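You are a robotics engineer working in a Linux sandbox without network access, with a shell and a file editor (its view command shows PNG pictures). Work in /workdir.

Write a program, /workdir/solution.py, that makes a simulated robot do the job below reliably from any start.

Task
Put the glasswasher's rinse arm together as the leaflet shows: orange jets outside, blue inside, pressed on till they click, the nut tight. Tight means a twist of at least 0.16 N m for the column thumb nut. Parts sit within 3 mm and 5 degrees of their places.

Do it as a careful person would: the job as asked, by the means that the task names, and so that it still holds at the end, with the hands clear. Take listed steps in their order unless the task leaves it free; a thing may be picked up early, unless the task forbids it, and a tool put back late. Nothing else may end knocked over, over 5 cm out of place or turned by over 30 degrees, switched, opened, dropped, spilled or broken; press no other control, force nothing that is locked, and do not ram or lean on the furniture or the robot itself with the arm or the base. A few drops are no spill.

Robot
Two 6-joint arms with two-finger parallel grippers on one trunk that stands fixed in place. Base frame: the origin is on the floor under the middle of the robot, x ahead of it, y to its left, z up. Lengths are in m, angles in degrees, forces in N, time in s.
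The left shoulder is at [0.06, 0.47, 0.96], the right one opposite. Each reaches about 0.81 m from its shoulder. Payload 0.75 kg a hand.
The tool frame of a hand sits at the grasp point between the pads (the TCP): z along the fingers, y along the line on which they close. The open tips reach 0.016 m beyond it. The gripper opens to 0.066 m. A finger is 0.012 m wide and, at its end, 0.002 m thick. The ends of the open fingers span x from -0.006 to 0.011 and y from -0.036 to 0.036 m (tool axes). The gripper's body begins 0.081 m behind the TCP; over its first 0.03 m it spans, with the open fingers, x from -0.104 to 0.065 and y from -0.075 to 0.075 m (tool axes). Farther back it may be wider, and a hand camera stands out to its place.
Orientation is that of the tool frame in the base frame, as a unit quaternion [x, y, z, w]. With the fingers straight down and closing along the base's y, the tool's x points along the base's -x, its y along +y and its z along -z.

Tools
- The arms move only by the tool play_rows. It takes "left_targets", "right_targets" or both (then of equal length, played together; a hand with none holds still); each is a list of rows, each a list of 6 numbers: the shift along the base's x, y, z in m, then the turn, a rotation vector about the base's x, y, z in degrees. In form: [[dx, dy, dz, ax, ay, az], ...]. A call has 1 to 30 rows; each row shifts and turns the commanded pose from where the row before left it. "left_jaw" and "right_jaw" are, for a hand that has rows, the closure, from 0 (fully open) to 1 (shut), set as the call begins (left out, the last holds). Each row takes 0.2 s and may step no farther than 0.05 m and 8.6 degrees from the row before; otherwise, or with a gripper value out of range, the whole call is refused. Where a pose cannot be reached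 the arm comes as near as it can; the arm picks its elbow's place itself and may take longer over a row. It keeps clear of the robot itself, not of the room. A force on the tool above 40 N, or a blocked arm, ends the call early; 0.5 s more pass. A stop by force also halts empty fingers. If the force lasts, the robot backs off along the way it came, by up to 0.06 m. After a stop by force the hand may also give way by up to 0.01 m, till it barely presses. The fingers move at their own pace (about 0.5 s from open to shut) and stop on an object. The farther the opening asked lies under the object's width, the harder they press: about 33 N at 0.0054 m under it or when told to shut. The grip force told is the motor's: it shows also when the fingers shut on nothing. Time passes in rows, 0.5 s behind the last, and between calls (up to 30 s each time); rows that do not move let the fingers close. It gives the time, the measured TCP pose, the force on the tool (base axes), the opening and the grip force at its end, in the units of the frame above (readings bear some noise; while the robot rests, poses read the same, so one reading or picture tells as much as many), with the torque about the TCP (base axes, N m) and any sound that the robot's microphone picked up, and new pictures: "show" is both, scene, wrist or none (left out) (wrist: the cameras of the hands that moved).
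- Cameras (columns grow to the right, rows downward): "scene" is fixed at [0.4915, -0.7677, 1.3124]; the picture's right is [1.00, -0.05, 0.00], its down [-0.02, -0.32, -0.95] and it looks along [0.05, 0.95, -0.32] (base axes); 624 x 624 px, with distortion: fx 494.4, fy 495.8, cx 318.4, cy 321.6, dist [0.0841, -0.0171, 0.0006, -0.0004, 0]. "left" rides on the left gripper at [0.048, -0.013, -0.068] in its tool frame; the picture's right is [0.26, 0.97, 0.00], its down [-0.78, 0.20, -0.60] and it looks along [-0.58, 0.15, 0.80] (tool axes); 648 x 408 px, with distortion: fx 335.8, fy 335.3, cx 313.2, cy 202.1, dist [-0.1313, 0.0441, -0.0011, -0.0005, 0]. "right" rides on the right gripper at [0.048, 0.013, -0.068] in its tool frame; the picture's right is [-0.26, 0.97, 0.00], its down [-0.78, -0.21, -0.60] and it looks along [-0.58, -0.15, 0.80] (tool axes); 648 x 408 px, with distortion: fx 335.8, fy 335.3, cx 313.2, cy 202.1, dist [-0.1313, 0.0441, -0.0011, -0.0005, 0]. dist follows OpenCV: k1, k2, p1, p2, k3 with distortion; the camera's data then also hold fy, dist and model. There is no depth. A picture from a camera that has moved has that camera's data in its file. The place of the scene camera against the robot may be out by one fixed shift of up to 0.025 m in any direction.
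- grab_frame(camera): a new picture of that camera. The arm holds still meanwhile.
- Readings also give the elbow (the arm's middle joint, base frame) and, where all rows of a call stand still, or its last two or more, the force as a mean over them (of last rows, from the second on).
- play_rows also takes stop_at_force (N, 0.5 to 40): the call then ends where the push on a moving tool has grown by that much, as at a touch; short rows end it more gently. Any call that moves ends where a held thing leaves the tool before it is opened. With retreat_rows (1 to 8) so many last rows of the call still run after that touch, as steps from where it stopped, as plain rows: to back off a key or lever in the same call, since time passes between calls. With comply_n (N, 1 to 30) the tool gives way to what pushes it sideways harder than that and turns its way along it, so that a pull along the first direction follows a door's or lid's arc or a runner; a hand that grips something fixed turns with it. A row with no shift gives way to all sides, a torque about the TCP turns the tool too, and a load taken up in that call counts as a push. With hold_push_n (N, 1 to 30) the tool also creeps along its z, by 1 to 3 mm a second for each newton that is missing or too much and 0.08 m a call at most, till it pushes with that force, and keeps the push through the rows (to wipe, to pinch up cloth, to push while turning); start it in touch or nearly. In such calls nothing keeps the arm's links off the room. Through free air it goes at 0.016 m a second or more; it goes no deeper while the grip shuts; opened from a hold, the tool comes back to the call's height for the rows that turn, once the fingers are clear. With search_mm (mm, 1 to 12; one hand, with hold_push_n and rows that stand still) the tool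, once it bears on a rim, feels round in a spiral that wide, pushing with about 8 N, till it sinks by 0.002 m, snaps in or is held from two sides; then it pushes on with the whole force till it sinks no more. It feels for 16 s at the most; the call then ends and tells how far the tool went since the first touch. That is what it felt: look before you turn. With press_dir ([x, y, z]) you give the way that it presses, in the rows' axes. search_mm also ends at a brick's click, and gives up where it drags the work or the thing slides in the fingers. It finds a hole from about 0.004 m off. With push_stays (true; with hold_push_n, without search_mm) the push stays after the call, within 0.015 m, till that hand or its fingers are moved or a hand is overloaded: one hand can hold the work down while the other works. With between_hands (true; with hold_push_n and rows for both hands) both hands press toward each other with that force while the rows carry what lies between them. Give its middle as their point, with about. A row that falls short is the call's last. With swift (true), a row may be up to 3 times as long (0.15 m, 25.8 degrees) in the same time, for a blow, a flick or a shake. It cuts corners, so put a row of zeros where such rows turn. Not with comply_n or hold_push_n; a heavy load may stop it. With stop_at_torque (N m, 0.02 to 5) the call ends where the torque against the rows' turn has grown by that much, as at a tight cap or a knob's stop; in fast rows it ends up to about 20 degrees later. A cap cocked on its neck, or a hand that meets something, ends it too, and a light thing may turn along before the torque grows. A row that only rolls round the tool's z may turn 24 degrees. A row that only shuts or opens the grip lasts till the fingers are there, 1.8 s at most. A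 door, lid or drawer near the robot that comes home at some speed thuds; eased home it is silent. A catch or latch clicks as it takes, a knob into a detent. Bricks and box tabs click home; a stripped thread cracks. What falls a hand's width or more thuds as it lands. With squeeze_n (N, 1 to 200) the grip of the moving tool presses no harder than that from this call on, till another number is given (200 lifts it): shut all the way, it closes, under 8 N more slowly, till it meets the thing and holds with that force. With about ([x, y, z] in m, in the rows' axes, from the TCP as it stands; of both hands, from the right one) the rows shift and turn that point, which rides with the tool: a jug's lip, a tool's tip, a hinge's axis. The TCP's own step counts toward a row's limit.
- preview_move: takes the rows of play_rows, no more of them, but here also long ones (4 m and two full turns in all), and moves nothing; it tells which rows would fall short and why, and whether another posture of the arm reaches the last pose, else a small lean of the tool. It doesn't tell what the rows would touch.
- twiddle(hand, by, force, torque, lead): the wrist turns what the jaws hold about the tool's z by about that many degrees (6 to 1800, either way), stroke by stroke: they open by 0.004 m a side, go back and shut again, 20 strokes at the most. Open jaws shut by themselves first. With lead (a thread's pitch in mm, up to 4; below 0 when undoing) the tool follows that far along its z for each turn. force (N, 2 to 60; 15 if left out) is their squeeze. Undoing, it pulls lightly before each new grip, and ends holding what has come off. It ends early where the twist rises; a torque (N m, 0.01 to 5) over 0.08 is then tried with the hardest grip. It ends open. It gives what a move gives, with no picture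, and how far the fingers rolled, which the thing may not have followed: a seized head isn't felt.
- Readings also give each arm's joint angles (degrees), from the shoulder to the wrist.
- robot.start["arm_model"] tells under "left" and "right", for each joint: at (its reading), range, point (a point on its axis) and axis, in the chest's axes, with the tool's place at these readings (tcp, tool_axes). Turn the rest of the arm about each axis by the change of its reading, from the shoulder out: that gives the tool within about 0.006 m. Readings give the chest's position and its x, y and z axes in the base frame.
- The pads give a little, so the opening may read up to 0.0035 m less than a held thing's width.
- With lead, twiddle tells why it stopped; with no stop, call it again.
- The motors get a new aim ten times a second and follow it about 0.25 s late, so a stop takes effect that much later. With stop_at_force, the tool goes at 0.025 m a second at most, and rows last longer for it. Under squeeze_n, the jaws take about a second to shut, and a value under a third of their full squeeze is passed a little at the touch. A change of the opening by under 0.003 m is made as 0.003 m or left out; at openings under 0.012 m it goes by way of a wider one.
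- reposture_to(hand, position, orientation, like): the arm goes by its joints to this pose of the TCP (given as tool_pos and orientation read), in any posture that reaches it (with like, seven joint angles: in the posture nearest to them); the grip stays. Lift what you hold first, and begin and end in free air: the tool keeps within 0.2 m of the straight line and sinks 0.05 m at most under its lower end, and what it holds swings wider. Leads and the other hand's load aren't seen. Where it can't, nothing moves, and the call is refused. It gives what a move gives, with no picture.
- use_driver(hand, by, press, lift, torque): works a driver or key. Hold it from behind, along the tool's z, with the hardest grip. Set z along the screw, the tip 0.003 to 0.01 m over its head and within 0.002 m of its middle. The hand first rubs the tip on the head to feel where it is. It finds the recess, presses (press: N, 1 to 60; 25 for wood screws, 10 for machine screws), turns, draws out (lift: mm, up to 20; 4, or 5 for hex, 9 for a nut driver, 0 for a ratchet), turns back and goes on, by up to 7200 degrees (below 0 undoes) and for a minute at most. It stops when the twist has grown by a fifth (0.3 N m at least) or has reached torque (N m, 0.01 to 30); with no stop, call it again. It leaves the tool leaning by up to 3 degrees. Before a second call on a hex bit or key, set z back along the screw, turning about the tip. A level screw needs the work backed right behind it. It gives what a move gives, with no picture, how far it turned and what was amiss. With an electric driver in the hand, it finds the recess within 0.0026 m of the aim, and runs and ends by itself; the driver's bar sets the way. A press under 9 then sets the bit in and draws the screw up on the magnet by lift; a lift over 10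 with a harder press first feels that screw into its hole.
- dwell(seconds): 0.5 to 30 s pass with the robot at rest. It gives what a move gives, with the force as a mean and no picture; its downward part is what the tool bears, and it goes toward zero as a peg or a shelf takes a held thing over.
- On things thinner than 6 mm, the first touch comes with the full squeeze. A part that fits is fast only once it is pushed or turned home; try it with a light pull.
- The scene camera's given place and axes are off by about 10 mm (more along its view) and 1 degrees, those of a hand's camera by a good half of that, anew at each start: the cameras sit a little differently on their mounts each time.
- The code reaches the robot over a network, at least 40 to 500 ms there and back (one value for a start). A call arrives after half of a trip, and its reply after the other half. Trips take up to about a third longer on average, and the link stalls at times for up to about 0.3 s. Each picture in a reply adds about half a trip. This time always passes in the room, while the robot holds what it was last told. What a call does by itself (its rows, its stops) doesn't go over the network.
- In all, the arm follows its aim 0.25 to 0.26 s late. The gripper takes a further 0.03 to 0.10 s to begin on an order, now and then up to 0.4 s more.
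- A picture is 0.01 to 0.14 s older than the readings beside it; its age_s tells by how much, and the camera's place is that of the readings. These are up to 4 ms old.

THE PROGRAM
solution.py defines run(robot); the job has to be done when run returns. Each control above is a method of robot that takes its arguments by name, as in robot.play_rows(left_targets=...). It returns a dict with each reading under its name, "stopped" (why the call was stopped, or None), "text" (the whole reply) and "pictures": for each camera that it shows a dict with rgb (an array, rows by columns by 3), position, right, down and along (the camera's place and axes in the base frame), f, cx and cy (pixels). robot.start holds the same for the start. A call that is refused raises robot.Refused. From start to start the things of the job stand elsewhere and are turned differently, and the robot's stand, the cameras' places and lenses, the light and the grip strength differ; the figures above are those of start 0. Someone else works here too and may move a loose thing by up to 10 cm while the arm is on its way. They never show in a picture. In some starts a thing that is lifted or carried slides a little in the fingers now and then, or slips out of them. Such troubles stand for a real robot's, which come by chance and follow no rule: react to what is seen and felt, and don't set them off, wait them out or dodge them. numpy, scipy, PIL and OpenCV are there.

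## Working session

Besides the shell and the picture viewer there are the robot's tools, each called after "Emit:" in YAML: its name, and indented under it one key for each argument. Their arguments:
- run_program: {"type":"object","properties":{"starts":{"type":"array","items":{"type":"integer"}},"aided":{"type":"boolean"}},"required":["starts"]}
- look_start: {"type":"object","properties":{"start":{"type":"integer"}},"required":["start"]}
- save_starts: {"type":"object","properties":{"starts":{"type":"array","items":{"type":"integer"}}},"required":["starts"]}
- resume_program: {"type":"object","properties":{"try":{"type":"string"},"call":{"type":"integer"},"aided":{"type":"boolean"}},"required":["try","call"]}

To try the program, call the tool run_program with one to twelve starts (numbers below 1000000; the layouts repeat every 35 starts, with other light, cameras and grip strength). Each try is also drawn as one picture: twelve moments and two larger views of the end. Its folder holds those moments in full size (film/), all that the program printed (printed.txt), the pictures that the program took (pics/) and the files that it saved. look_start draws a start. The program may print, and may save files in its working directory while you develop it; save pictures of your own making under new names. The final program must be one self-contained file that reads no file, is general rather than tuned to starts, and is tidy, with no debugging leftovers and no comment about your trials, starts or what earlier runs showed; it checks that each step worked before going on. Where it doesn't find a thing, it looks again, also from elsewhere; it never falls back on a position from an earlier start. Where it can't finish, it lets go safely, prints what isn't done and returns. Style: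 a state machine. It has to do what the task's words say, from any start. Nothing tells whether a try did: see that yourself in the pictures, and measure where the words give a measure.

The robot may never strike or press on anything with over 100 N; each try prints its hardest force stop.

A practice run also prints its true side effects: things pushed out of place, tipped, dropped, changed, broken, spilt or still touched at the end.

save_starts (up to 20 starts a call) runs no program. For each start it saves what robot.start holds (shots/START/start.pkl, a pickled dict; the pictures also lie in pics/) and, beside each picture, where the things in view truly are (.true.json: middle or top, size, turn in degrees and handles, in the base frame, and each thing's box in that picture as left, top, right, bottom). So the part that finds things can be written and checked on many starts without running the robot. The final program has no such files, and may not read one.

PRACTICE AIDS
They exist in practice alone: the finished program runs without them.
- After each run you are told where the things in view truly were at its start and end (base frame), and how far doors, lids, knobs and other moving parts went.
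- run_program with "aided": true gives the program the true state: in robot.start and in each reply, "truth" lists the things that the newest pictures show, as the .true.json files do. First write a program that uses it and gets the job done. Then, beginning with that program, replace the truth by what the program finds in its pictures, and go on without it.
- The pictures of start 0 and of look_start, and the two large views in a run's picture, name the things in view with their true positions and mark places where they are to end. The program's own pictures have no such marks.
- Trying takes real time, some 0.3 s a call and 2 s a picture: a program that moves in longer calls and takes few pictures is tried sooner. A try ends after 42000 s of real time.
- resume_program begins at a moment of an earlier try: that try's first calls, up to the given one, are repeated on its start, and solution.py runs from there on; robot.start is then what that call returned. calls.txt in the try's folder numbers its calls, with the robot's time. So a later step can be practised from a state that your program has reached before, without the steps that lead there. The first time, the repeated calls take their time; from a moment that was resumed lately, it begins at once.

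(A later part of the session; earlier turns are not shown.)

```bash
cd /workdir/dev && cp /tmp/e1.py e1.py && python e1.py && rm e1.py && cd .. && python dev/build.py trace && grep -n "clicked\|clicks" solution.py; sed -n '/def choose/,/def look_at/p' src/90_job.py; cat src/60_finding.py
```

```text
2292:            raise Setback('a jet has not clicked')
    def choose(self):
        """Turns to the next part in the leaflet's order; of two jets alike, to the easier one."""
        scene = self.scene
        if self.unlatched() and all(sum(jet.done for jet in jets) == 2 for jets in scene.jets()):
            return self.press_home
        todo = [part for part in scene.parts if not part.done]
        if not todo:
            return self.inspect
        if self.part is None or self.part.name != todo[0].name:
            self.presses = 0
            for hand in self.hands:
                hand.shunned.clear()
        found = [part for part in todo if part.name == todo[0].name and part.pose is not None and not part.mounted]
        self.part = (found + todo)[0]
        if len(found) > 1:
            self.part = min(found, key=lambda part: scene.planner(part).pick(part.pose, roughly=True).cost)
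        if self.part.mounted:
            return self.verify
        if self.part.pose is None:
            return self.seek
        return self.stand_column if self.part is scene.column else self.look_closely

    def look_at(self, point, distance, earlier=(), hands=None, near=None):
# ------------------------------------------------------------------ finding things

CELL = 2 * MM
XS, YS = np.arange(0.1, 0.96, CELL), np.arange(-0.6, 0.76, CELL)
BOARD_SIZE = np.array([0.58, 0.255])
BOARD_SHAPE = Shape(Bar([(-290, -127.5), (290, -127.5), (290, 127.5), (-290, 127.5)], -0.5, 0))
PEG = Shape(Turned([(0, 0), (4, 0), (4, 7), (0, 7)]))
PEGS = np.array([[-0.125, -0.068, 0], [0.125, -0.068, 0]])


def cells_of(points):
    """Row and column of the level grid under each point."""
    return (np.clip(np.round((points[..., 0] - XS[0]) / CELL), 0, len(XS) - 1).astype(int),
            np.clip(np.round((points[..., 1] - YS[0]) / CELL), 0, len(YS) - 1).astype(int))


def covered(view, things, margin=2):
    """Mask of the pixels that the fingers or these things (shape, pose) take up."""
    mask = np.zeros_like(view.hidden)
    for shape, pose in things:
        if (pose[:3, 3] - view.eye) @ view.camera[:3, 2] > 0:
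            shape.draw(mask, pose, view)
    return view.hidden | cv2.dilate(mask, np.ones((2 * margin + 1,) * 2))


def evidence(views, colours, height, others=(), stride=1):
    """Per cell of the level grid, the share of the views that show one of these colours there.

    On the finest grid, which is for small parts, only what differs from its surroundings counts.
    """
    xs, ys = XS[::stride], YS[::stride]
    votes, looks = np.zeros((2, len(xs), len(ys)), np.float32)
    for view in views:
        uv, seen = top_down(view, xs, ys, height)
        shown = sample(np.isin(view.colours, colours).astype(np.float32), uv)
        if stride == 1:
            rgb = sample(view.rgb, uv)
            shown *= np.clip(cv2.absdiff(rgb, cv2.medianBlur(rgb, 29)).max(2) / np.float32(25) - 0.6, 0, 1)
        steep = 1 / (1 + ((xs[:, None] - view.eye[0]) ** 2 + (ys - view.eye[1]) ** 2) / (view.eye[2] - height) ** 2)
        weight = steep * (seen & (steep > 0.12) & (sample(covered(view, others), uv) == 0))
        votes += weight * shown
        looks += weight
    return votes / (looks + 0.05)


def standing_out(shown, size, margin, angles=(0.0,), stride=1, count=5):
    """Where a patch of this size (a diameter, or length and width) most stands out: score, place and angle."""
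    reach = round((np.max(size) / 2 + margin) * 1.1 / (CELL * stride))
    x, y = np.mgrid[-reach:reach + 1, -reach:reach + 1] * CELL * stride
    scores = []
    for a in angles:
        along, across = x * math.cos(a) + y * math.sin(a), y * math.cos(a) - x * math.sin(a)
        beyond = np.hypot(x, y) - size / 2 if np.isscalar(size) else \
            np.maximum(np.abs(along) - size[0] / 2, np.abs(across) - size[1] / 2)
        inner, outer = beyond <= 0, (beyond > 0) & (beyond < margin)
        scores.append(cv2.filter2D(shown, -1, (inner / inner.sum() - outer / outer.sum()).astype(np.float32)))
    best = np.max(scores, 0)
    rows, columns = np.nonzero((best == cv2.dilate(best, np.ones((9, 9)))) & (best > 0.1))
    peaks = sorted(zip(best[rows, columns], rows, columns), reverse=True)[:count]
    return [(score, np.array([XS[i * stride], YS[j * stride], BOARD]), angles[np.argmax([s[i, j] for s in scores])])
            for score, i, j in peaks]


def best_views(views, shape, pose, count):
    """The views that show most of a thing, from near."""
    def worth(view):
        uv = view.project(carry(pose, shape.skin[::7]))
        shown = np.mean(view.inside(uv) & (sample(view.hidden, uv) == 0))
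        return shown ** 2 / np.linalg.norm(view.eye - pose[:3, 3])
    ranked = sorted(views, key=worth, reverse=True)[:count]
    return [view for view in ranked if worth(view) > 0.35 * worth(ranked[0]) > 0]


class Board:
    """The green board on the top: the ground that the parts lie on."""

    def __init__(self, pose):
        self.pose = pose

    @classmethod
    def find(cls, views):
        shown = evidence(views, (GREEN,), BOARD, stride=3)
        for score, place, angle in standing_out(shown, BOARD_SIZE, 0.03, np.radians(np.arange(-130, -49, 2.5)), 3, 1):
            if score > 0.5:
                guess = frame(rot_z(angle), place)
                return cls(Fit(BOARD_SHAPE, guess, freedom(0.005, turn=0.03, rise=0), views, reaches=(10, 6, 4)).pose)
        return None

    def beyond(self, points):
        """How far outside the board's edge the points lie; below zero on it."""
        return (np.abs(carry(inverse(self.pose), points)[..., :2]) - BOARD_SIZE / 2).max(-1)

    def rest(self, shape, pose, eye=None):
        """The pose, moved up or down (or along the line of sight) till the shape rests on the board or the top."""
        way = UP if eye is None else (eye - pose[:3, 3]) / max(eye[2] - pose[2, 3], 0.03)
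        for _ in range(3):
            skin = carry(pose, shape.skin)
            ground = BOARD - np.clip((self.beyond(skin) + 2 * MM) / (3 * MM), 0, 1) * BOARD_THICKNESS
            pose = shifted(pose, way * (ground - skin[:, 2]).max())
        return pose


def lying(tilt, toward):
    return rot_z(toward) @ rot_y(tilt)


def tilt_of(pose):
    return angle_between(pose[:3, 2], UP)


def rested_fit(shape, guess, views, board, others):
    """Fits a thing that lies on the ground, preferring to have it flat, unless the pictures show it leaning."""
    free = Fit(shape, guess, freedom(4 * MM, 12 * DEG, 12 * DEG, 3 * MM), views, others, (8, 5, 4, 3))
    if shape in (ARM, COLUMN):
        axes = turn_onto(free.pose[:3, 2], UP) @ free.pose[:3, :3]
    else:
        axes = lying(round(tilt_of(free.pose) / (90 * DEG)) * 90 * DEG, heading(free.pose[:3, 2]))
    guess = board.rest(shape, frame(axes, free.pose[:3, 3]), views[0].eye)
    flat = Fit(shape, guess, freedom(3 * MM, 0, 8 * DEG, 1.5 * MM), views, others, (5, 3, 3))
    guess = board.rest(shape, free.pose, views[0].eye)
    leaning = Fit(shape, guess, freedom(3 * MM, 5 * DEG, 5 * DEG, 2 * MM), views, others, (4, 3, 3))
    at_edge = np.ptp(np.sign(board.beyond(carry(leaning.pose, 1.15 * shape.skin)))) > 0
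    leaning.score -= 0.04 if at_edge else 0.15
    return max(flat, leaning, key=lambda fit: fit.score)


def recognise(shape, place, angle, views, board, others):
    """The best fit of a shape near a place, out of all the ways it may lie."""
    tilts = {ARM: (), COLUMN: (10,), RING: (30, 60, 90), COLLAR: (30, 60, 90)}.get(shape, (30, 60, 90, 120, 150))
    ways = [rot_z(angle)] + [lying(t * DEG, a * DEG) for t in tilts for a in range(0, 360, 30)]
    ways += [lying(math.pi, 0)] if shape in (NUT, JET) else []
    views = best_views(views, shape, frame(ways[0], place), 4)
    if not views:
        return None
    guesses = [slide(shape, board.rest(shape, frame(way, place)), views[:3], 10 * MM, others) for way in ways]
    guesses = [guesses[0]] + sorted(guesses[1:], key=lambda g: -g[1])[:4]
    return max((rested_fit(shape, guess, views, board, others) for guess, _ in guesses), key=lambda fit: fit.score)


# How each kind of part stands out from above: size of its patch, margin round it, height, angles to try, stride.
PATCHES = {COLUMN: (0.124, 0.02, 0.922, (0.0,), 2), ARM: ((0.28, 0.028), 0.014, 0.926, np.radians(range(0, 180, 4)), 2),
           RING: (0.032, 0.012, 0.918, (0.0,), 1), NUT: (0.028, 0.012, 0.918, (0.0,), 1),
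           COLLAR: (0.026, 0.012, 0.915, (0.0,), 1), JET: (0.019, 0.012, 0.915, (0.0,), 1)}
LOOK_ALIKE = {RING: NUT, NUT: RING}
SURE = {COLUMN: 0.5, ARM: 0.55, RING: 0.66, COLLAR: 0.64, JET: 0.62, NUT: 0.62}


def search(shape, colours, views, board, others=(), wanted=1):
    """Fits of the things of this shape and colour that the views show on or near the board, the likeliest first."""
    size, margin, height, angles, stride = PATCHES[shape]
    shown = evidence(views, colours, height, others, stride)
    peaks = [peak for peak in standing_out(shown, size, margin, angles, stride, 30) if board.beyond(peak[1]) < 0.18]
    found = []
    for _, place, angle in sorted(peaks, key=lambda p: max(0, 2 * board.beyond(p[1])) - p[0])[:wanted + 5]:
        fit = recognise(shape, place, angle, views, board, others)
        if fit is None or fit.score < 0.75 * SURE[shape] or any(np.linalg.norm((f.pose - fit.pose)[:3, 3]) < 0.012 for f in found):
            continue
        rival = shape in LOOK_ALIKE and recognise(LOOK_ALIKE[shape], place, angle, views, board, others)
        if not rival or rival.score < fit.score:
            found.append(fit)
        if sum(fit.score > SURE[shape] for fit in found) >= wanted:
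            break
    return sorted(found, key=lambda fit: -fit.score)[:wanted]


def clutter_heights(views, board, things):
    """How high other things may stand round the board: behind it, and wherever the views show no bare top."""
    cells = np.stack([*np.meshgrid(XS, YS, indexing='ij'), np.zeros((len(XS), len(YS)))], -1)
    behind = carry(inverse(board.pose), cells)[..., 1] - BOARD_SIZE[1] / 2
    bare = np.kron(evidence(views, (WOOD, ORANGE, PALE), TABLE, stride=2), np.ones((2, 2)))[:len(XS), :len(YS)]
    taken = (bare < 0.4) & (board.beyond(cells) > 0.012) & (behind > -BOARD_SIZE[1] - 0.06)
    heights = np.minimum(1.3 * CELL * cv2.distanceTransform(taken.astype(np.uint8), cv2.DIST_L2, 3), 0.11)
    heights = np.maximum(heights, np.interp(behind, [0.036, 0.04, 0.08, 0.15, 0.16], [0, 0.065, 0.105, 0.105, 0.25]))
    own = np.zeros(heights.shape, np.float32)
    for shape, pose in things:
        stamp(own, shape.chunks, pose)
        heights[np.linalg.norm((cells - pose[:3, 3])[..., :2], axis=-1) < 0.06] *= 0.3
    return np.where(cv2.dilate(own, np.ones((21, 21))) > 0, TABLE, TABLE + heights).astype(np.float32)


def stamp(heights, chunks, pose):
    """Raises a map of heights to the top of each chunk, over the chunk's outline."""
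    for chunk in chunks:
        points = carry(pose, chunk)
        cells = np.stack(cells_of(points)[::-1], -1).astype(np.int32)
        low, high = cells.min(0), cells.max(0) + 1
        patch = heights[low[1]:high[1], low[0]:high[0]]
        inside = cv2.fillConvexPoly(np.zeros(patch.shape, np.uint8), cv2.convexHull(cells - low), 1)
        np.maximum(patch, inside * points[:, 2].max(), out=patch)
```

Emit:
run_program:
  starts: [350,352,357,360,362,365,373,374,375,379,383,384]
  aided: true

```text
start 350: the program ran to its end; ended at 876 s after 424 calls; force stops 0; side effects: none; picture: runs/024_start350/film.png
truly, at the start (base frame, m): rinse column middle [0.453, 0.128, 0.96], turned -112.0 degrees; bearing ring middle [0.511, 0.366, 0.918], turned 12.0 degrees; rinse arm middle [0.611, 0.361, 0.927], turned -87.0 degrees; thrust collar middle [0.386, -0.012, 0.913], turned -166.0 degrees; rinse jet middle [0.516, -0.19, 0.908], turned 16.0 degrees; rinse jet middle [0.461, 0.279, 0.92], turned 124.0 degrees; rinse jet middle [0.455, -0.12, 0.92], turned -22.0 degrees; rinse jet middle [0.404, 0.337, 0.92], turned 66.0 degrees; column thumb nut middle [0.471, -0.076, 0.919], turned 46.0 degrees; rinse parts board middle [0.52, 0.14, 0.909], turned -90.0 degrees
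truly, at the end (base frame, m): rinse column middle [0.452, 0.131, 0.96], turned -109.0 degrees; bearing ring middle [0.452, 0.131, 0.954], turned 29.0 degrees; rinse arm middle [0.452, 0.131, 0.973], turned -71.0 degrees; thrust collar middle [0.452, 0.13, 0.991], turned -93.0 degrees; rinse jet middle [0.412, 0.249, 0.988], turned 40.0 degrees; rinse jet middle [0.473, 0.069, 0.988], turned 149.0 degrees; rinse jet middle [0.432, 0.192, 0.988], turned -113.0 degrees; rinse jet middle [0.492, 0.012, 0.988], turned 163.0 degrees; column thumb nut middle [0.452, 0.131, 1.004], turned -142.0 degrees; teal t-shirt middle [0.448, 0.584, 0.932], its own corners (two of the hem, then the upper outer ends) [[0.369, 0.579, 0.901], [0.441, 0.589, 0.901], [0.498, 0.486, 0.901], [0.393, 0.661, 0.901]], the middle of its top edge [0.532, 0.562, 0.905], 20% lying open; bench brush middle [0.6, 0.52, 0.907], turned -82.0 degrees
truly, parts that move: print key slides from 0 (shut) to 3 (open) mm: -0 at the start, -0 to -0 on the way, -0 at the end; grinder crank turns from 0 (shut) to 360 (open) degrees: -0 at the start, -0 to -0 on the way, -0 at the end
The rinse arm is put together.

start 352: the program ran to its end; ended at 677 s after 387 calls; force stops 0; side effects: none; picture: runs/024_start352/film.png
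truly, at the start (base frame, m): rinse column middle [0.43, 0.14, 0.96], turned -90.0 degrees; bearing ring middle [0.395, 0.351, 0.918], turned -38.0 degrees; rinse arm middle [0.548, 0.14, 0.925], turned -90.0 degrees; thrust collar middle [0.333, -0.147, 0.912], turned 144.0 degrees; rinse jet middle [0.481, -0.2, 0.908], turned 76.0 degrees; rinse jet middle [0.451, 0.265, 0.92], turned -169.0 degrees; rinse jet middle [0.399, -0.03, 0.92], turned -71.0 degrees; rinse jet middle [0.359, 0.408, 0.92], turned 29.0 degrees; column thumb nut middle [0.437, -0.195, 0.907], turned -110.0 degrees; rinse parts board middle [0.47, 0.14, 0.909], turned -90.0 degrees
truly, at the end (base frame, m): rinse column middle [0.43, 0.14, 0.96], turned -90.0 degrees; rinse arm middle [0.43, 0.14, 0.973], turned -122.0 degrees; rinse jet middle [0.496, 0.246, 0.988], turned 159.0 degrees; rinse jet middle [0.395, 0.085, 0.988], turned -160.0 degrees; rinse jet middle [0.464, 0.195, 0.988], turned 149.0 degrees; rinse jet middle [0.364, 0.034, 0.988], turned 141.0 degrees; column thumb nut middle [0.43, 0.14, 1.004], turned 0.0 degrees; teal t-shirt middle [0.398, 0.584, 0.932], its own corners (two of the hem, then the upper outer ends) [[0.319, 0.579, 0.901], [0.391, 0.589, 0.901], [0.448, 0.486, 0.901], [0.343, 0.661, 0.901]], the middle of its top edge [0.482, 0.562, 0.905], 20% lying open; bench brush middle [0.55, 0.52, 0.907], turned -82.0 degrees; rinse parts board middle [0.47, 0.14, 0.909], turned -90.0 degrees
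truly, parts that move: grinder crank turns from 0 (shut) to 360 (open) degrees: -0 at the start, -0 to -0 on the way, -0 at the end; print key slides from 0 (shut) to 3 (open) mm: -0 at the start, -0 to -0 on the way, -0 at the end
The rinse arm is put together.

start 357: the program ran to its end; ended at 926 s after 447 calls; force stops 0; side effects: none; picture: runs/024_start357/film.png
truly, at the start (base frame, m): rinse column middle [0.403, 0.132, 0.96], turned -34.0 degrees; bearing ring middle [0.46, 0.337, 0.918], turned -13.0 degrees; rinse arm middle [0.594, 0.119, 0.925], turned 80.0 degrees; thrust collar middle [0.493, 0.011, 0.917], turned 55.0 degrees; rinse jet middle [0.503, -0.177, 0.908], turned 81.0 degrees; rinse jet middle [0.404, 0.319, 0.92], turned 91.0 degrees; rinse jet middle [0.366, -0.136, 0.92], turned -165.0 degrees; rinse jet middle [0.358, 0.374, 0.92], turned 61.0 degrees; column thumb nut middle [0.421, -0.034, 0.919], turned -156.0 degrees; rinse parts board middle [0.47, 0.14, 0.909], turned -90.0 degrees; cup of grounds middle [0.67, 0.33, 0.933], turned -90.0 degrees; roasted bean jar middle [0.71, 0.2, 0.95], turned -90.0 degrees
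truly, at the end (base frame, m): rinse column middle [0.402, 0.133, 0.96], turned -35.0 degrees; bearing ring middle [0.402, 0.133, 0.954], turned -14.0 degrees; rinse arm middle [0.402, 0.132, 0.973], turned 57.0 degrees; thrust collar middle [0.401, 0.132, 0.991], turned 27.0 degrees; rinse jet middle [0.469, 0.237, 0.988], turned 151.0 degrees; rinse jet middle [0.437, 0.187, 0.988], turned 161.0 degrees; rinse jet middle [0.366, 0.078, 0.988], turned -126.0 degrees; rinse jet middle [0.334, 0.027, 0.988], turned 128.0 degrees; column thumb nut middle [0.402, 0.133, 1.004], turned -45.0 degrees; teal t-shirt middle [0.398, 0.584, 0.932], its own corners (two of the hem, then the upper outer ends) [[0.319, 0.58, 0.901], [0.391, 0.589, 0.901], [0.447, 0.486, 0.901], [0.343, 0.661, 0.901]], the middle of its top edge [0.482, 0.562, 0.905], 20% lying open; bench brush middle [0.55, 0.52, 0.907], turned -82.0 degrees; cupping bowl middle [0.58, 0.71, 0.931], turned -90.0 degrees; rinse parts board middle [0.47, 0.14, 0.909], turned -90.0 degrees
truly, parts that move: grinder crank turns from 0 (shut) to 360 (open) degrees: -0 at the start, -0 to -0 on the way, -0 at the end; print key slides from 0 (shut) to 3 (open) mm: -0 at the start, -0 to -0 on the way, -0 at the end
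Setback: the blue jet is not where it was.
The rinse arm is put together.

start 360: the program ran to its end; ended at 770 s after 417 calls; force stops 0; side effects: none; picture: runs/024_start360/film.png
truly, at the start (base frame, m): rinse column middle [0.395, 0.133, 0.96], turned 166.0 degrees; bearing ring middle [0.559, 0.345, 0.918], turned 99.0 degrees; rinse arm middle [0.555, 0.059, 0.925], turned 77.0 degrees; thrust collar middle [0.336, -0.071, 0.913], turned -97.0 degrees; rinse jet middle [0.375, -0.168, 0.908], turned 79.0 degrees; rinse jet middle [0.416, 0.33, 0.92], turned 40.0 degrees; rinse jet middle [0.414, -0.095, 0.92], turned -140.0 degrees; rinse jet middle [0.359, 0.33, 0.92], turned 147.0 degrees; column thumb nut middle [0.514, -0.127, 0.919], turned 162.0 degrees; rinse parts board middle [0.47, 0.14, 0.909], turned -90.0 degrees
truly, at the end (base frame, m): rinse column middle [0.395, 0.133, 0.96], turned 165.0 degrees; bearing ring middle [0.395, 0.132, 0.954], turned 86.0 degrees; rinse arm middle [0.395, 0.133, 0.973], turned 46.0 degrees; thrust collar middle [0.395, 0.133, 0.991], turned -62.0 degrees; rinse jet middle [0.482, 0.222, 0.988], turned 46.0 degrees; rinse jet middle [0.349, 0.086, 0.988], turned 179.0 degrees; rinse jet middle [0.44, 0.179, 0.988], turned 106.0 degrees; rinse jet middle [0.307, 0.043, 0.988], turned -145.0 degrees; column thumb nut middle [0.395, 0.133, 1.004], turned -142.0 degrees; teal t-shirt middle [0.398, 0.584, 0.932], its own corners (two of the hem, then the upper outer ends) [[0.319, 0.579, 0.901], [0.391, 0.589, 0.901], [0.448, 0.486, 0.901], [0.343, 0.661, 0.901]], the middle of its top edge [0.482, 0.562, 0.905], 20% lying open; bench brush middle [0.55, 0.52, 0.907],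 turned -82.0 degrees; cupping bowl middle [0.58, 0.71, 0.931], turned -90.0 degrees
truly, parts that move: grinder crank turns from 0 (shut) to 360 (open) degrees: -0 at the start, -0 to -0 on the way, -0 at the end; print key slides from 0 (shut) to 3 (open) mm: -0 at the start, -0 to -0 on the way, -0 at the end
Setback: a jet has not clicked.
The rinse arm is put together.

start 362: the program ran to its end; ended at 840 s after 432 calls; force stops 0; side effects: none; picture: runs/024_start362/film.png
truly, at the start (base frame, m): rinse column middle [0.358, 0.11, 0.96], turned 23.0 degrees; bearing ring middle [0.357, 0.384, 0.918], turned 44.0 degrees; rinse arm middle [0.529, 0.04, 0.925], turned -88.0 degrees; thrust collar middle [0.607, 0.141, 0.912], turned -115.0 degrees; rinse jet middle [0.504, -0.139, 0.92], turned -119.0 degrees; rinse jet middle [0.477, 0.281, 0.92], turned -106.0 degrees; rinse jet middle [0.399, -0.03, 0.92], turned 100.0 degrees; rinse jet middle [0.452, 0.36, 0.92], turned -120.0 degrees; column thumb nut middle [0.375, -0.16, 0.91], turned -123.0 degrees; rinse parts board middle [0.47, 0.14, 0.909], turned -90.0 degrees
truly, at the end (base frame, m): rinse column middle [0.408, 0.112, 0.96], turned 21.0 degrees; rinse arm middle [0.408, 0.112, 0.973], turned -130.0 degrees; thrust collar middle [0.408, 0.112, 0.991], turned -54.0 degrees; rinse jet middle [0.328, 0.015, 0.988], turned -110.0 degrees; rinse jet middle [0.449, 0.162, 0.988], turned -136.0 degrees; rinse jet middle [0.366, 0.062, 0.988], turned -146.0 degrees; rinse jet middle [0.487, 0.208, 0.988], turned -171.0 degrees; column thumb nut middle [0.408, 0.112, 1.004], turned 117.0 degrees; teal t-shirt middle [0.398, 0.584, 0.932], its own corners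 (two of the hem, then the upper outer ends) [[0.319, 0.579, 0.901], [0.391, 0.589, 0.901], [0.448, 0.486, 0.901], [0.343, 0.661, 0.901]], the middle of its top edge [0.482, 0.562, 0.905], 20% lying open; bench brush middle [0.55, 0.52, 0.907], turned -82.0 degrees; cupping bowl middle [0.58, 0.71, 0.931], turned -90.0 degrees
truly, parts that move: grinder crank turns from 0 (shut) to 360 (open) degrees: -0 at the start, -0 to -0 on the way, -0 at the end; print key slides from 0 (shut) to 3 (open) mm: -0 at the start, -0 to -0 on the way, -0 at the end
The rinse arm is put together.

start 365: the program ran to its end; ended at 791 s after 450 calls; force stops 0; side effects: none; picture: runs/024_start365/film.png
truly, at the start (base frame, m): rinse column middle [0.362, 0.031, 0.96], turned 114.0 degrees; bearing ring middle [0.331, -0.099, 0.914], turned 15.0 degrees; rinse arm middle [0.543, -0.184, 0.925], turned 95.0 degrees; thrust collar middle [0.521, 0.157, 0.917], turned -62.0 degrees; rinse jet middle [0.35, -0.208, 0.92], turned 148.0 degrees; rinse jet middle [0.473, 0.175, 0.92], turned -147.0 degrees; rinse jet middle [0.377, -0.164, 0.92], turned -133.0 degrees; rinse jet middle [0.388, 0.27, 0.92], turned 17.0 degrees; column thumb nut middle [0.462, -0.278, 0.907], turned 64.0 degrees; teal t-shirt middle [0.398, 0.484, 0.932], its own corners (two of the hem, then the upper outer ends) [[0.319, 0.479, 0.901], [0.391, 0.489, 0.901], [0.448, 0.386, 0.901], [0.343, 0.561, 0.901]], the middle of its top edge [0.482, 0.462, 0.905], 20% lying open; bench brush middle [0.55, 0.42, 0.907], turned -82.0 degrees; folded teal t-shirt middle [0.386, 0.766, 0.952], turned -90.0 degrees; folded teal t-shirt middle [0.392, 0.76, 0.931], turned -89.0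 degrees; cupping bowl middle [0.58, 0.61, 0.931], turned -90.0 degrees; folded teal t-shirt middle [0.395, 0.764, 0.91], turned -91.0 degrees; rinse parts board middle [0.469, 0.03, 0.909], turned -91.0 degrees
truly, at the end (base frame, m): rinse column middle [0.386, 0.066, 0.96], turned 110.0 degrees; rinse arm middle [0.386, 0.066, 0.973], turned 107.0 degrees; rinse jet middle [0.422, -0.054, 0.988], turned -178.0 degrees; rinse jet middle [0.367, 0.128, 0.988], turned 48.0 degrees; rinse jet middle [0.405, 0.004, 0.988], turned 76.0 degrees; column thumb nut middle [0.386, 0.066, 1.004], turned -84.0 degrees; teal t-shirt middle [0.398, 0.484, 0.932], its own corners (two of the hem, then the upper outer ends) [[0.319, 0.479, 0.901], [0.391, 0.489, 0.901], [0.448, 0.386, 0.901], [0.343, 0.561, 0.901]], the middle of its top edge [0.482, 0.462, 0.905], 20% lying open; bench brush middle [0.55, 0.42, 0.907], turned -82.0 degrees; folded teal t-shirt middle [0.386, 0.766, 0.952], turned -90.0 degrees; folded teal t-shirt middle [0.392, 0.76, 0.931], turned -89.0 degrees; cupping bowl middle [0.58, 0.61, 0.931], turned -90.0 degrees; cupping bowl middle [0.58, 0.715, 0.931], turned -90.0 degrees
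truly, parts that move: grinder crank turns from 0 (shut) to 360 (open) degrees: -0 at the start, -0 to -0 on the way, -0 at the end; print key slides from 0 (shut) to 3 (open) mm: -0 at the start, -0 to -0 on the way, -0 at the end
The rinse arm is put together.

start 373: the program ran to its end; ended at 362 s after 164 calls; force stops 0; side effects: none; picture: runs/024_start373/film.png
truly, at the start (base frame, m): rinse column middle [0.353, 0.191, 0.96], turned -60.0 degrees; bearing ring middle [0.463, 0.434, 0.918], turned -84.0 degrees; rinse arm middle [0.559, 0.282, 0.925], turned -87.0 degrees; thrust collar middle [0.332, 0.037, 0.911], turned -14.0 degrees; rinse jet middle [0.449, 0.035, 0.92], turned -148.0 degrees; rinse jet middle [0.403, 0.371, 0.92], turned 128.0 degrees; rinse jet middle [0.489, -0.019, 0.92], turned -107.0 degrees; rinse jet middle [0.491, 0.178, 0.92], turned 132.0 degrees; column thumb nut middle [0.503, -0.121, 0.907], turned 70.0 degrees; rinse parts board middle [0.47, 0.19, 0.909], turned -90.0 degrees
truly, at the end (base frame, m): rinse column middle [0.406, 0.19, 0.96], turned -63.0 degrees; rinse arm middle [0.407, 0.19, 0.973], turned -153.0 degrees; thrust collar middle [0.328, 0.036, 0.905], turned -13.0 degrees; rinse jet middle [0.295, 0.134, 0.988], turned -153.0 degrees; rinse jet middle [0.349, 0.161, 0.988], turned 101.0 degrees; rinse jet middle [0.465, 0.22, 0.988], turned 119.0 degrees; rinse jet middle [0.493, 0.178, 0.92], turned 132.0 degrees; column thumb nut middle [0.503, -0.121, 0.907], turned 70.0 degrees; teal t-shirt middle [0.398, 0.634, 0.932], its own corners (two of the hem, then the upper outer ends) [[0.319, 0.629, 0.901], [0.391, 0.639, 0.901], [0.448, 0.536, 0.901], [0.343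, 0.711, 0.901]], the middle of its top edge [0.482, 0.612, 0.905], 20% lying open; bench brush middle [0.55, 0.57, 0.907], turned -82.0 degrees; rinse parts board middle [0.473, 0.19, 0.909], turned -90.0 degrees; sample pouch middle [0.62, -0.63, 0.906]
truly, parts that move: grinder crank turns from 0 (shut) to 360 (open) degrees: -0 at the start, -0 to -0 on the way, -0 at the end; print key slides from 0 (shut) to 3 (open) mm: -0 at the start, -0 to -0 on the way, -0 at the end
Setback: no hand can take the orange jet where it lies.
Setback: no hand can take the orange jet where it lies.
Setback: no hand can take the orange jet where it lies.
Setback: no hand can take the orange jet where it lies.
Setback: no hand can take the orange jet where it lies.
Setback: no hand can take the orange jet where it lies.
Setback: no hand can take the orange jet where it lies.
Setback: no hand can take the orange jet where it lies.
Not done: orange jet, red collar, thumb nut.

start 374: the program ran to its end; ended at 670 s after 391 calls; force stops 0; side effects: none; picture: runs/024_start374/film.png
truly, at the start (base frame, m): rinse column middle [0.344, 0.237, 0.96], turned 103.0 degrees; bearing ring middle [0.448, 0.476, 0.918], turned -130.0 degrees; rinse arm middle [0.578, 0.278, 0.925], turned -89.0 degrees; thrust collar middle [0.473, 0.121, 0.917], turned 115.0 degrees; rinse jet middle [0.464, -0.008, 0.92], turned 152.0 degrees; rinse jet middle [0.478, 0.377, 0.92], turned 146.0 degrees; rinse jet middle [0.384, 0.107, 0.92], turned -134.0 degrees; rinse jet middle [0.508, 0.481, 0.92], turned -102.0 degrees; column thumb nut middle [0.456, -0.061, 0.91], turned -113.0 degrees; rinse parts board middle [0.47, 0.24, 0.909], turned -90.0 degrees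; cup of grounds middle [0.67, 0.43, 0.933], turned -90.0 degrees; teal t-shirt middle [0.398, 0.684, 0.932], its own corners (two of the hem, then the upper outer ends) [[0.319, 0.679, 0.901], [0.391, 0.689, 0.901], [0.448, 0.586, 0.901], [0.343, 0.761, 0.901]], the middle of its top edge [0.482, 0.662, 0.905], 20% lying open; sample pouch middle [0.62, -0.58, 0.906]; bench brush middle [0.55, 0.62, 0.907], turned -82.0 degrees; roasted bean jar middle [0.71, 0.3, 0.95], turned -90.0 degrees
truly, at the end (base frame, m): rinse column middle [0.404, 0.235, 0.96], turned 104.0 degrees; bearing ring middle [0.403, 0.235, 0.954], turned -162.0 degrees; rinse arm middle [0.403, 0.235, 0.973], turned -45.0 degrees; thrust collar middle [0.404, 0.235, 0.991], turned 142.0 degrees; rinse jet middle [0.314, 0.322, 0.988], turned -104.0 degrees; rinse jet middle [0.45, 0.189, 0.988], turned -136.0 degrees; rinse jet middle [0.357, 0.28, 0.988], turned 16.0 degrees; rinse jet middle [0.492, 0.147, 0.988], turned 79.0 degrees; column thumb nut middle [0.404, 0.235, 1.004], turned 119.0 degrees; teal t-shirt middle [0.398, 0.684, 0.932], its own corners (two of the hem, then the upper outer ends) [[0.319, 0.679, 0.901], [0.391, 0.689, 0.901], [0.448, 0.586, 0.901], [0.343, 0.761, 0.901]], the middle of its top edge [0.482, 0.662, 0.905], 20% lying open; bench brush middle [0.55, 0.62, 0.907], turned -82.0 degrees; rinse parts board middle [0.472, 0.24, 0.909], turned -90.0 degrees; sample pouch middle [0.62, -0.58, 0.906]; cup of grounds middle [0.67, 0.43, 0.933], turned -90.0 degrees
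Setback: the fingers missed the white ring.
The rinse arm is put together.

start 375: the program ran to its end; ended at 771 s after 455 calls; force stops 1, the hardest at 40 N; side effects: none; picture: runs/024_start375/film.png
truly, at the start (base frame, m): rinse column middle [0.429, 0.033, 0.96], turned -85.0 degrees; rinse arm middle [0.593, 0.078, 0.925], turned -94.0 degrees; thrust collar middle [0.579, -0.182, 0.917], turned -106.0 degrees; rinse jet middle [0.474, -0.138, 0.92], turned 162.0 degrees; rinse jet middle [0.499, 0.185, 0.92], turned 172.0 degrees; rinse jet middle [0.368, -0.122, 0.92], turned 135.0 degrees; rinse jet middle [0.467, 0.287, 0.92], turned 114.0 degrees; column thumb nut middle [0.412, -0.172, 0.919], turned -50.0 degrees; rinse parts board middle [0.48, 0.072, 0.909], turned -88.0 degrees
truly, at the end (base frame, m): rinse column middle [0.411, 0.095, 0.96], turned -96.0 degrees; rinse arm middle [0.41, 0.096, 0.973], turned -38.0 degrees; rinse jet middle [0.509, 0.018, 0.988], turned -129.0 degrees; rinse jet middle [0.359, 0.136, 0.988], turned -163.0 degrees; rinse jet middle [0.462, 0.055, 0.988], turned -173.0 degrees; rinse jet middle [0.312, 0.173, 0.988], turned -143.0 degrees; column thumb nut middle [0.411, 0.095, 1.004], turned 173.0 degrees; teal t-shirt middle [0.398, 0.534, 0.932], its own corners (two of the hem, then the upper outer ends) [[0.319, 0.53, 0.901], [0.391, 0.539, 0.901], [0.447, 0.436, 0.901], [0.343, 0.611, 0.901]], the middle of its top edge [0.482, 0.512, 0.905], 20% lying open; folded teal t-shirt middle [0.385, 0.816, 0.952], turned -90.0 degrees; folded teal t-shirt middle [0.392, 0.81, 0.931], turned -89.0 degrees; folded teal t-shirt middle [0.395, 0.815, 0.91], turned -91.0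 degrees
truly, parts that move: grinder crank turns from 0 (shut) to 360 (open) degrees: -0 at the start, -0 to -0 on the way, -0 at the end; print key slides from 0 (shut) to 3 (open) mm: -0 at the start, -0 to -0 on the way, -0 at the end; label printer cover turns from 0 (shut) to 95 (open) degrees: -0 at the start, -0 to -0 on the way, -0 at the end
Setback: the rinse arm caught on the stud.
Setback: the left hand's move ended early (stopped in row 3 (left hand): the force on the tool passed its limit at 40 N (the readings are from after the stop); the commanded pose is now the measured one).
The rinse arm is put together.

start 379: the program ran to its end; ended at 758 s after 441 calls; force stops 0; side effects: none; picture: runs/024_start379/film.png
truly, at the start (base frame, m): rinse column middle [0.361, 0.247, 0.96], turned 125.0 degrees; bearing ring middle [0.555, 0.366, 0.918], turned 179.0 degrees; rinse arm middle [0.588, 0.143, 0.925], turned 80.0 degrees; thrust collar middle [0.604, 0.362, 0.912], turned -125.0 degrees; rinse jet middle [0.393, 0.003, 0.92], turned 167.0 degrees; rinse jet middle [0.442, 0.391, 0.92], turned -90.0 degrees; rinse jet middle [0.534, -0.041, 0.92], turned -167.0 degrees; rinse jet middle [0.501, 0.373, 0.92], turned 126.0 degrees; column thumb nut middle [0.364, -0.036, 0.919], turned -2.0 degrees; rinse parts board middle [0.47, 0.24, 0.909], turned -90.0 degrees
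truly, at the end (base frame, m): rinse column middle [0.408, 0.245, 0.96], turned 123.0 degrees; rinse arm middle [0.407, 0.244, 0.973], turned 61.0 degrees; rinse jet middle [0.467, 0.354, 0.988], turned 75.0 degrees; rinse jet middle [0.439, 0.301, 0.988], turned -158.0 degrees; rinse jet middle [0.376, 0.187, 0.988], turned -88.0 degrees; rinse jet middle [0.347, 0.134, 0.988], turned -137.0 degrees; column thumb nut middle [0.408, 0.245, 1.004], turned -73.0 degrees; teal t-shirt middle [0.398, 0.684, 0.932], its own corners (two of the hem, then the upper outer ends) [[0.319, 0.679, 0.901], [0.391, 0.689, 0.901], [0.448, 0.586, 0.901], [0.343, 0.761, 0.901]], the middle of its top edge [0.482, 0.662, 0.905], 20% lying open; rinse parts board middle [0.472, 0.24, 0.909], turned -90.0 degrees; bench brush middle [0.55, 0.62, 0.907], turned -82.0 degrees; sample pouch middle [0.62, -0.58, 0.906]; cup of grounds middle [0.67, 0.43, 0.933], turned -90.0 degrees
truly, parts that move: print key slides from 0 (shut) to 3 (open) mm: -0 at the start, -0 to -0 on the way, -0 at the end; grinder crank turns from 0 (shut) to 360 (open) degrees: -0 at the start, -0 to -0 on the way, -0 at the end; label printer cover turns from 0 (shut) to 95 (open) degrees: -0 at the start, -0 to -0 on the way, -0 at the end
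The rinse arm is put together.

start 383: the program ran to its end; ended at 669 s after 422 calls; force stops 0; side effects: none; picture: runs/024_start383/film.png
truly, at the start (base frame, m): rinse column middle [0.43, 0.14, 0.96], turned -90.0 degrees; bearing ring middle [0.543, 0.372, 0.918], turned 24.0 degrees; rinse arm middle [0.548, 0.14, 0.925], turned -90.0 degrees; thrust collar middle [0.332, -0.069, 0.911], turned 129.0 degrees; rinse jet middle [0.352, -0.005, 0.92], turned 158.0 degrees; rinse jet middle [0.426, -0.054, 0.92], turned -128.0 degrees; column thumb nut middle [0.531, -0.08, 0.919], turned 172.0 degrees; teal t-shirt middle [0.398, 0.584, 0.932], its own corners (two of the hem, then the upper outer ends) [[0.319, 0.579, 0.901], [0.391, 0.589, 0.901], [0.448, 0.486, 0.901], [0.343, 0.661, 0.901]], the middle of its top edge [0.482, 0.562, 0.905], 20% lying open; folded teal t-shirt middle [0.386, 0.866, 0.952], turned -90.0 degrees; folded teal t-shirt middle [0.392, 0.86, 0.931], turned -89.0 degrees; folded teal t-shirt middle [0.395, 0.864, 0.91], turned -91.0 degrees; rinse parts board middle [0.47, 0.14, 0.909], turned -90.0 degrees; cupping bowl middle [0.58, 0.71, 0.931], turned -90.0 degrees; bench brush middle [0.55, 0.52, 0.907], turned -82.0 degrees; cupping bowl middle [0.58, 0.815, 0.931], turned -90.0 degrees
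truly, at the end (base frame, m): rinse column middle [0.43, 0.14, 0.96], turned -91.0 degrees; rinse arm middle [0.429, 0.14, 0.973], turned -151.0 degrees; rinse jet middle [0.32, 0.079, 0.988], turned -148.0 degrees; rinse jet middle [0.486, 0.172, 0.988], turned 41.0 degrees; rinse jet middle [0.373, 0.108, 0.988], turned -90.0 degrees; rinse jet middle [0.538, 0.201, 0.988], turned 59.0 degrees; column thumb nut middle [0.43, 0.14, 1.004], turned -123.0 degrees; teal t-shirt middle [0.398, 0.584, 0.932], its own corners (two of the hem, then the upper outer ends) [[0.319, 0.579, 0.901], [0.391, 0.589, 0.901], [0.448, 0.486, 0.901], [0.343, 0.661, 0.901]], the middle of its top edge [0.482, 0.562, 0.905], 20% lying open
truly, parts that move: grinder crank turns from 0 (shut) to 360 (open) degrees: -0 at the start, -0 to -0 on the way, -0 at the end; print key slides from 0 (shut) to 3 (open) mm: -0 at the start, -0 to -0 on the way, -0 at the end
Setback: the rinse arm is not where it was.
Setback: the blue jet would not go over its spigot.
The rinse arm is put together.

start 384: the program ran to its end; ended at 342 s after 160 calls; force stops 0; side effects: none; picture: runs/024_start384/film.png
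truly, at the start (base frame, m): rinse column middle [0.48, 0.09, 0.96], turned -90.0 degrees; bearing ring middle [0.421, -0.025, 0.918], turned 179.0 degrees; rinse arm middle [0.614, -0.158, 0.925], turned 89.0 degrees; thrust collar middle [0.387, -0.179, 0.913], turned 23.0 degrees; rinse jet middle [0.492, -0.189, 0.92], turned -115.0 degrees; rinse jet middle [0.456, 0.235, 0.92], turned 137.0 degrees; rinse jet middle [0.525, -0.217, 0.908], turned -151.0 degrees; rinse jet middle [0.572, 0.202, 0.92], turned -163.0 degrees; column thumb nut middle [0.486, -0.111, 0.919], turned -161.0 degrees; rinse parts board middle [0.52, 0.09, 0.909], turned -90.0 degrees
truly, at the end (base frame, m): rinse column middle [0.451, 0.125, 0.96], turned -91.0 degrees; bearing ring middle [0.451, 0.125, 0.954], turned 164.0 degrees; rinse arm middle [0.451, 0.125, 0.973], turned -168.0 degrees; thrust collar middle [0.385, -0.177, 0.913], turned 23.0 degrees; rinse jet middle [0.489, -0.188, 0.92], turned -124.0 degrees; rinse jet middle [0.388, 0.111, 0.988], turned 160.0 degrees; rinse jet middle [0.525, -0.217, 0.908], turned -151.0 degrees; rinse jet middle [0.573, 0.205, 0.92], turned 11.0 degrees; column thumb nut middle [0.484, -0.108, 0.919], turned -161.0 degrees; teal t-shirt middle [0.448, 0.534, 0.932], its own corners (two of the hem, then the upper outer ends) [[0.369, 0.529, 0.901], [0.441, 0.539, 0.901], [0.498, 0.436, 0.901], [0.393, 0.611, 0.901]], the middle of its top edge [0.532, 0.512, 0.905], 20% lying open; bench brush middle [0.6, 0.47, 0.907], turned -82.0 degrees; folded teal t-shirt middle [0.436, 0.816, 0.952], turned -90.0 degrees; folded teal t-shirt middle [0.442, 0.81, 0.931], turned -89.0 degrees; cupping bowl middle [0.63, 0.66, 0.931],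 turned -90.0 degrees
truly, parts that move: print key slides from 0 (shut) to 3 (open) mm: -0 at the start, -0 to -0 on the way, -0 at the end
Setback: no hand can take the blue jet where it lies.
Setback: no hand can take the blue jet where it lies.
Setback: no hand can take the blue jet where it lies.
Setback: no hand can take the blue jet where it lies.
Setback: no hand can take the blue jet where it lies.
Setback: no hand can take the blue jet where it lies.
Setback: no hand can take the blue jet where it lies.
Setback: no hand can take the blue jet where it lies.
Not done: blue jet, orange jet, orange jet, red collar, thumb nut.
```

```bash
cd /workdir; for s in 373 384; do echo "=== $s"; grep -E "^== (pick|carry|thread|set_jet)|PICK|PLACE|assembly|find .*jet|SETB" runs/024_start$s/log.txt | awk '/rinse arm/{f=1} f' | cut -c1-170 | awk '/SETBACK/{n++} n<2' | tail -32; done
```

```text
=== 373
     assembly True [407.2 189.0 912.5] t0.1 [407.3 189.0 912.5] y24.8 s0.79 n352   TRUE [406 190 960] y-63 t0   TRUE [406 190 973] y-155 t0
     find blue jet True [491.1 -21.4 920.1] t90.0 h163 s0.84 c0.99   TRUE [492 -20 920] y-107 t90
== pick blue jet t=166 cpu=56
     PICK left cost 4.6 hold p-45 at [491 -21 920] yaw -17 pitch 45 open 32 q[-56 42 62 38 47 -59] seat None
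== carry blue jet t=179 cpu=56
     PLACE left cost 2.6 hold p-44 at [466 216 989] yaw 130 pitch -44 open 32 q[-24 1 112 -37 32 -127] seat 0.065
== set_jet blue jet t=179 cpu=56
     assembly True [407.0 189.3 912.0] t0.1 [407.1 189.2 912.0] y24.7 s0.73 n306   TRUE [406 190 960] y-63 t0   TRUE [406 190 973] y-155 t0
     assembly True [406.4 189.1 911.9] t0.1 [406.4 189.0 911.9] y24.4 s0.72 n221   TRUE [406 190 960] y-63 t0   TRUE [406 190 973] y-155 t0
     find blue jet True [407.4 369.7 919.9] t90.0 h-142 s0.84 c0.99   TRUE [405 371 920] y129 t90
== pick blue jet t=201 cpu=58
     PICK left cost 4.3 hold p-52 at [407 370 920] yaw 38 pitch 38 open 32 q[-35 -0 125 46 55 -100] seat None
== carry blue jet t=213 cpu=58
     PLACE left cost 3.6 hold p-52 at [347 162 988] yaw 84 pitch -52 open 32 q[-24 2 116 -62 59 -75] seat -0.065
== set_jet blue jet t=213 cpu=58
     assembly True [406.7 189.3 912.3] t0.1 [406.7 189.1 912.3] y24.6 s0.70 n262   TRUE [406 190 960] y-63 t0   TRUE [406 190 973] y-155 t0
     assembly True [407.4 190.0 912.2] t0.2 [407.6 189.9 912.2] y26.8 s0.73 n187   TRUE [406 190 960] y-63 t0   TRUE [407 190 973] y-153 t0
     find orange jet True [452.1 33.1 920.0] t90.0 h122 s0.87 c0.43   TRUE [452 34 920] y-148 t90
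== pick orange jet t=233 cpu=60
     PICK left cost 5.2 hold p-52 at [452 33 920] yaw -58 pitch 38 open 32 q[-45 26 86 -15 33 24] seat None
== carry orange jet t=248 cpu=60
     PLACE left cost 3.1 hold p-52 at [296 134 988] yaw -138 pitch -52 open 32 q[-75 25 83 44 101 60] seat -0.125
== set_jet orange jet t=248 cpu=60
     assembly True [408.3 188.7 912.0] t0.2 [408.5 188.8 912.0] y26.4 s0.71 n174   TRUE [406 190 960] y-63 t0   TRUE [407 190 973] y-153 t0
     assembly True [407.8 188.7 912.2] t0.2 [408.0 188.9 912.2] y26.3 s0.76 n313   TRUE [406 190 960] y-63 t0   TRUE [407 190 973] y-153 t0
     find orange jet True [494.3 175.9 920.1] t90.0 h-138 s0.70 c0.83   TRUE [493 178 920] y132 t90
== pick orange jet t=270 cpu=62
     PICK left cost inf hold p-172 at [494 176 920] yaw 42 pitch 83 open 25 q[nan nan nan nan nan nan] seat None
!! SETBACK no hand can take the orange jet where it lies
     find orange jet True [494.1 176.2 920.3] t90.0 h-139 s0.78 c0.91   TRUE [493 178 920] y132 t90
== pick orange jet t=282 cpu=67
     PICK left cost inf hold p-172 at [494 176 920] yaw 41 pitch 83 open 25 q[nan nan nan nan nan nan] seat None
=== 384
== pick rinse arm t=124 cpu=47
     PICK right cost 39.2 hold p30 at [612 -151 913] yaw -0 pitch 30 open 58 q[36 44 49 -20 64 42] seat None
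== carry rinse arm t=144 cpu=54
     PLACE right cost 38.5 hold p30 at [416 32 912] yaw 90 pitch 30 open 58 q[48 39 57 21 63 -48] seat None
== pick rinse arm t=163 cpu=55
     PICK left cost 2.2 hold p7 at [417 31 912] yaw -20 pitch 7 open 58 q[-53 43 48 5 81 -34] seat None
== carry rinse arm t=182 cpu=62
     PLACE left cost 1.4 hold p8 at [448 127 959] yaw -5 pitch 8 open 58 q[-44 30 62 6 81 -40] seat col
== thread_on rinse arm t=182 cpu=62
     assembly True [447.7 127.4 911.0] t0.1 [447.7 127.4 911.0] y0.0 s0.77 n187   TRUE [451 125 960] y-91 t0 
     assembly True [447.3 127.5 911.7] t0.0 [447.3 127.5 911.7] y-167.4 s0.75 n309   TRUE [451 125 960] y-91 t0   TRUE [451 125 973] y-168 t0
     find blue jet True [452.0 239.1 919.8] t90.0 h55 s0.79 c1.00   TRUE [456 236 920] y-36 t90
== pick blue jet t=211 cpu=64
     PICK left cost 4.2 hold p-45 at [452 239 920] yaw -125 pitch 45 open 32 q[-14 32 79 -40 88 119] seat None
== carry blue jet t=228 cpu=64
     PLACE left cost 2.7 hold p-45 at [384 113 988] yaw 148 pitch -45 open 32 q[-55 1 113 36 26 131] seat 0.065
== set_jet blue jet t=228 cpu=64
     assembly True [447.1 128.1 911.0] t0.1 [447.2 128.1 911.0] y-167.6 s0.69 n182   TRUE [451 125 960] y-91 t0   TRUE [451 125 973] y-168 t0
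     assembly True [447.5 128.2 911.0] t0.1 [447.6 128.4 911.0] y-166.9 s0.73 n276   TRUE [451 125 960] y-91 t0   TRUE [451 125 973] y-168 t0
     find blue jet True [525.8 -212.7 907.8] t90.0 h-150 s0.75 c0.88   TRUE [525 -217 908] y-151 t90
== pick blue jet t=260 cpu=66
     PICK left cost inf hold p-172 at [526 -213 908] yaw 30 pitch 83 open 25 q[nan nan nan nan nan nan] seat None
!! SETBACK no hand can take the blue jet where it lies
     find blue jet True [525.7 -212.5 908.0] t90.0 h-151 s0.84 c0.92   TRUE [525 -217 908] y-151 t90
== pick blue jet t=271 cpu=70
     PICK left cost inf hold p-172 at [526 -212 908] yaw 29 pitch 83 open 25 q[nan nan nan nan nan nan] seat None
```

```bash
cd /workdir && for s in 350 352 357 360 362 365 374 375 379 383; do echo "== $s: $(grep -E ' (snap|pop|thud)' runs/024_start$s/log.txt | grep -v SETBACK | awk '{print $1 $3,$4,$11,$NF}' | tr '\n' '|') pairs: $(grep -c PAIR runs/024_start$s/log.txt)";  awk '/== screw_nut/{f=1} f' runs/024_start$s/log.txt | awk '$4=="regrip_nut"{printf "| %s ", $8} $4=="roll" && $5!="r17"{l=sprintf("%s %s q%s %s", $8,$12,$14,$16)} $4=="screw_nut"{if(l!="")printf "> %s ", l; l=""}' | tr -d ']' | sed 's/q1[56][09] -*0.[01][0-9]* //g'; echo; done
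```

```text
== 350: 86l push 13] snap|132l push 20] snap|160l push 19] snap|227l push 22] snap|227r push 30] snap| pairs: 1
| 1019.3 > 1016.9 w29.2 | 1017.3 > 1016.1 w28.4 | 1015.0 > 1011.7 w29.2 | 1013.7 > 1012.5 w28.8 | 1012.8 > 1011.0 w28.1 | 1012.0 > 1009.7 w28.1 q112 -0.300 > 1009.3 w28.1 q119 -0.372 
== 352: 83l push 21] snap|123l push 25] snap|209l push 23] snap|209r push 14] snap|210l push 24] snap|210r push 27] snap| pairs: 1
| 1017.6 > 1016.3 w28.5 | 1016.3 > 1015.4 w29.1 | 1016.3 > 1012.7 w28.3 | 1015.5 > 1014.5 w28.9 | 1015.3 > 1013.6 w28.7 | 1013.8 > 1012.6 w28.1 q98 -0.366 
== 357: 121r push 18] snap|145l push 20] snap|225l push 14] snap|247l push 22] snap|247r push 17] snap| pairs: 1
| 1020.8 > 1019.8 w29.2 | 1016.4 > 1013.1 w28.3 | 1020.0 > 1019.2 w29.2 | 1015.6 > 1012.5 w28.1 | 1014.0 > 1012.8 w28.8 | 1015.8 > 1011.7 w28.1 q105 -0.309 > 1010.9 w28.1 q111 -0.373 
== 360: 85l push 16] snap|110l push 18] snap|202l push 25] snap|202r push 22] snap|203l push 4] pop|203r push -5] pop|231l push 22] snap|231r push 18] snap| pairs: 2
| 1016.8 > 1013.2 w28.5 | 1014.9 > 1012.6 w28.5 | 1016.1 > 1014.9 w29.3 | 1015.8 > 1013.7 w28.1 | 1013.2 > 1010.5 w28.1 | 1009.6 > 1007.6 w28.1 q119 -0.323 
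== 362: 106r push 16] snap|147l push 17] snap|184r push 16] snap|242l push 28] snap|242r push 25] snap| pairs: 1
| 1021.9 > 1020.7 w28.4 | 1017.2 > 1015.9 w29.2 | 1016.3 > 1014.9 w28.4 | 1015.0 > 1013.3 w28.3 | 1015.1 > 1013.5 w29.0 | 1014.5 > 1012.8 w28.1 q85 -0.252 > 1012.7 w28.1 q91 -0.333 
== 365: 123l push 20] snap|166l push 22] snap|194r push 19] snap|234l push 24] snap|234r push 11] snap| pairs: 1
| 1020.5 > 1018.9 w29.3 | 1020.0 > 1019.3 w28.3 | 1018.7 > 1016.3 w29.3 | 1016.3 > 1014.3 w28.2 | 1022.2 > 1020.5 w28.2 | 1014.3 > 1012.3 w28.9 q92 -0.292 > 1010.4 w27.9 q106 -0.267 > 1010.5 w27.9 q113 -0.341 
== 374: 99l push 16] snap|121l push 16] snap|196l push 15] snap|217l push 20] snap|217r push 20] snap| pairs: 1
| 1017.4 > 1015.9 w29.2 | 1016.5 > 1015.2 w28.5 | 1015.5 > 1014.2 w29.2 | 1015.8 > 1014.1 w28.5 | 1015.4 > 1013.9 w28.1 | 1013.9 > 1011.0 w28.1 q106 -0.323 
== 375: 120l push 23] snap|175l push 26] snap|175r push 15] snap|201l push 18] snap|270r push 20] snap| pairs: 1
| 1018.0 > 1016.4 w29.5 | 1021.3 > 1020.3 w28.5 | 1018.4 > 1013.8 w28.5 | 1016.5 > 1015.3 w28.8 | 1013.5 > 1012.0 w28.2 | 1011.4 > 1010.3 w28.2 q59 -0.235 > 1010.3 w28.2 q65 -0.272 > 1010.3 w28.2 q71 -0.315 
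== 379: 109r push 14] snap|149l push 21] snap|215l push 16] snap|241l push 24] snap|241r push 13] snap| pairs: 1
| 1020.0 > 1017.6 w29.3 | 1015.8 > 1015.1 w28.3 | 1017.1 > 1016.4 w29.1 | 1017.4 > 1014.1 w28.1 | 1014.4 > 1012.8 w28.3 | 1013.2 > 1011.0 w28.1 q118 -0.351 
== 383: 169r push 21] snap|190l push 16] snap|210r push 20] snap|237l push 19] snap| pairs: 0
| 1015.9 > 1014.8 w28.9 | 1016.0 > 1015.0 w29.3 | 1016.7 > 1015.7 w28.5 | 1016.2 > 1012.6 w28.1 | 1014.3 > 1013.2 w28.9 | 1014.6 > 1011.9 w28.1 q92 -0.298 > 1011.6 w28.1 q99 -0.315 
```

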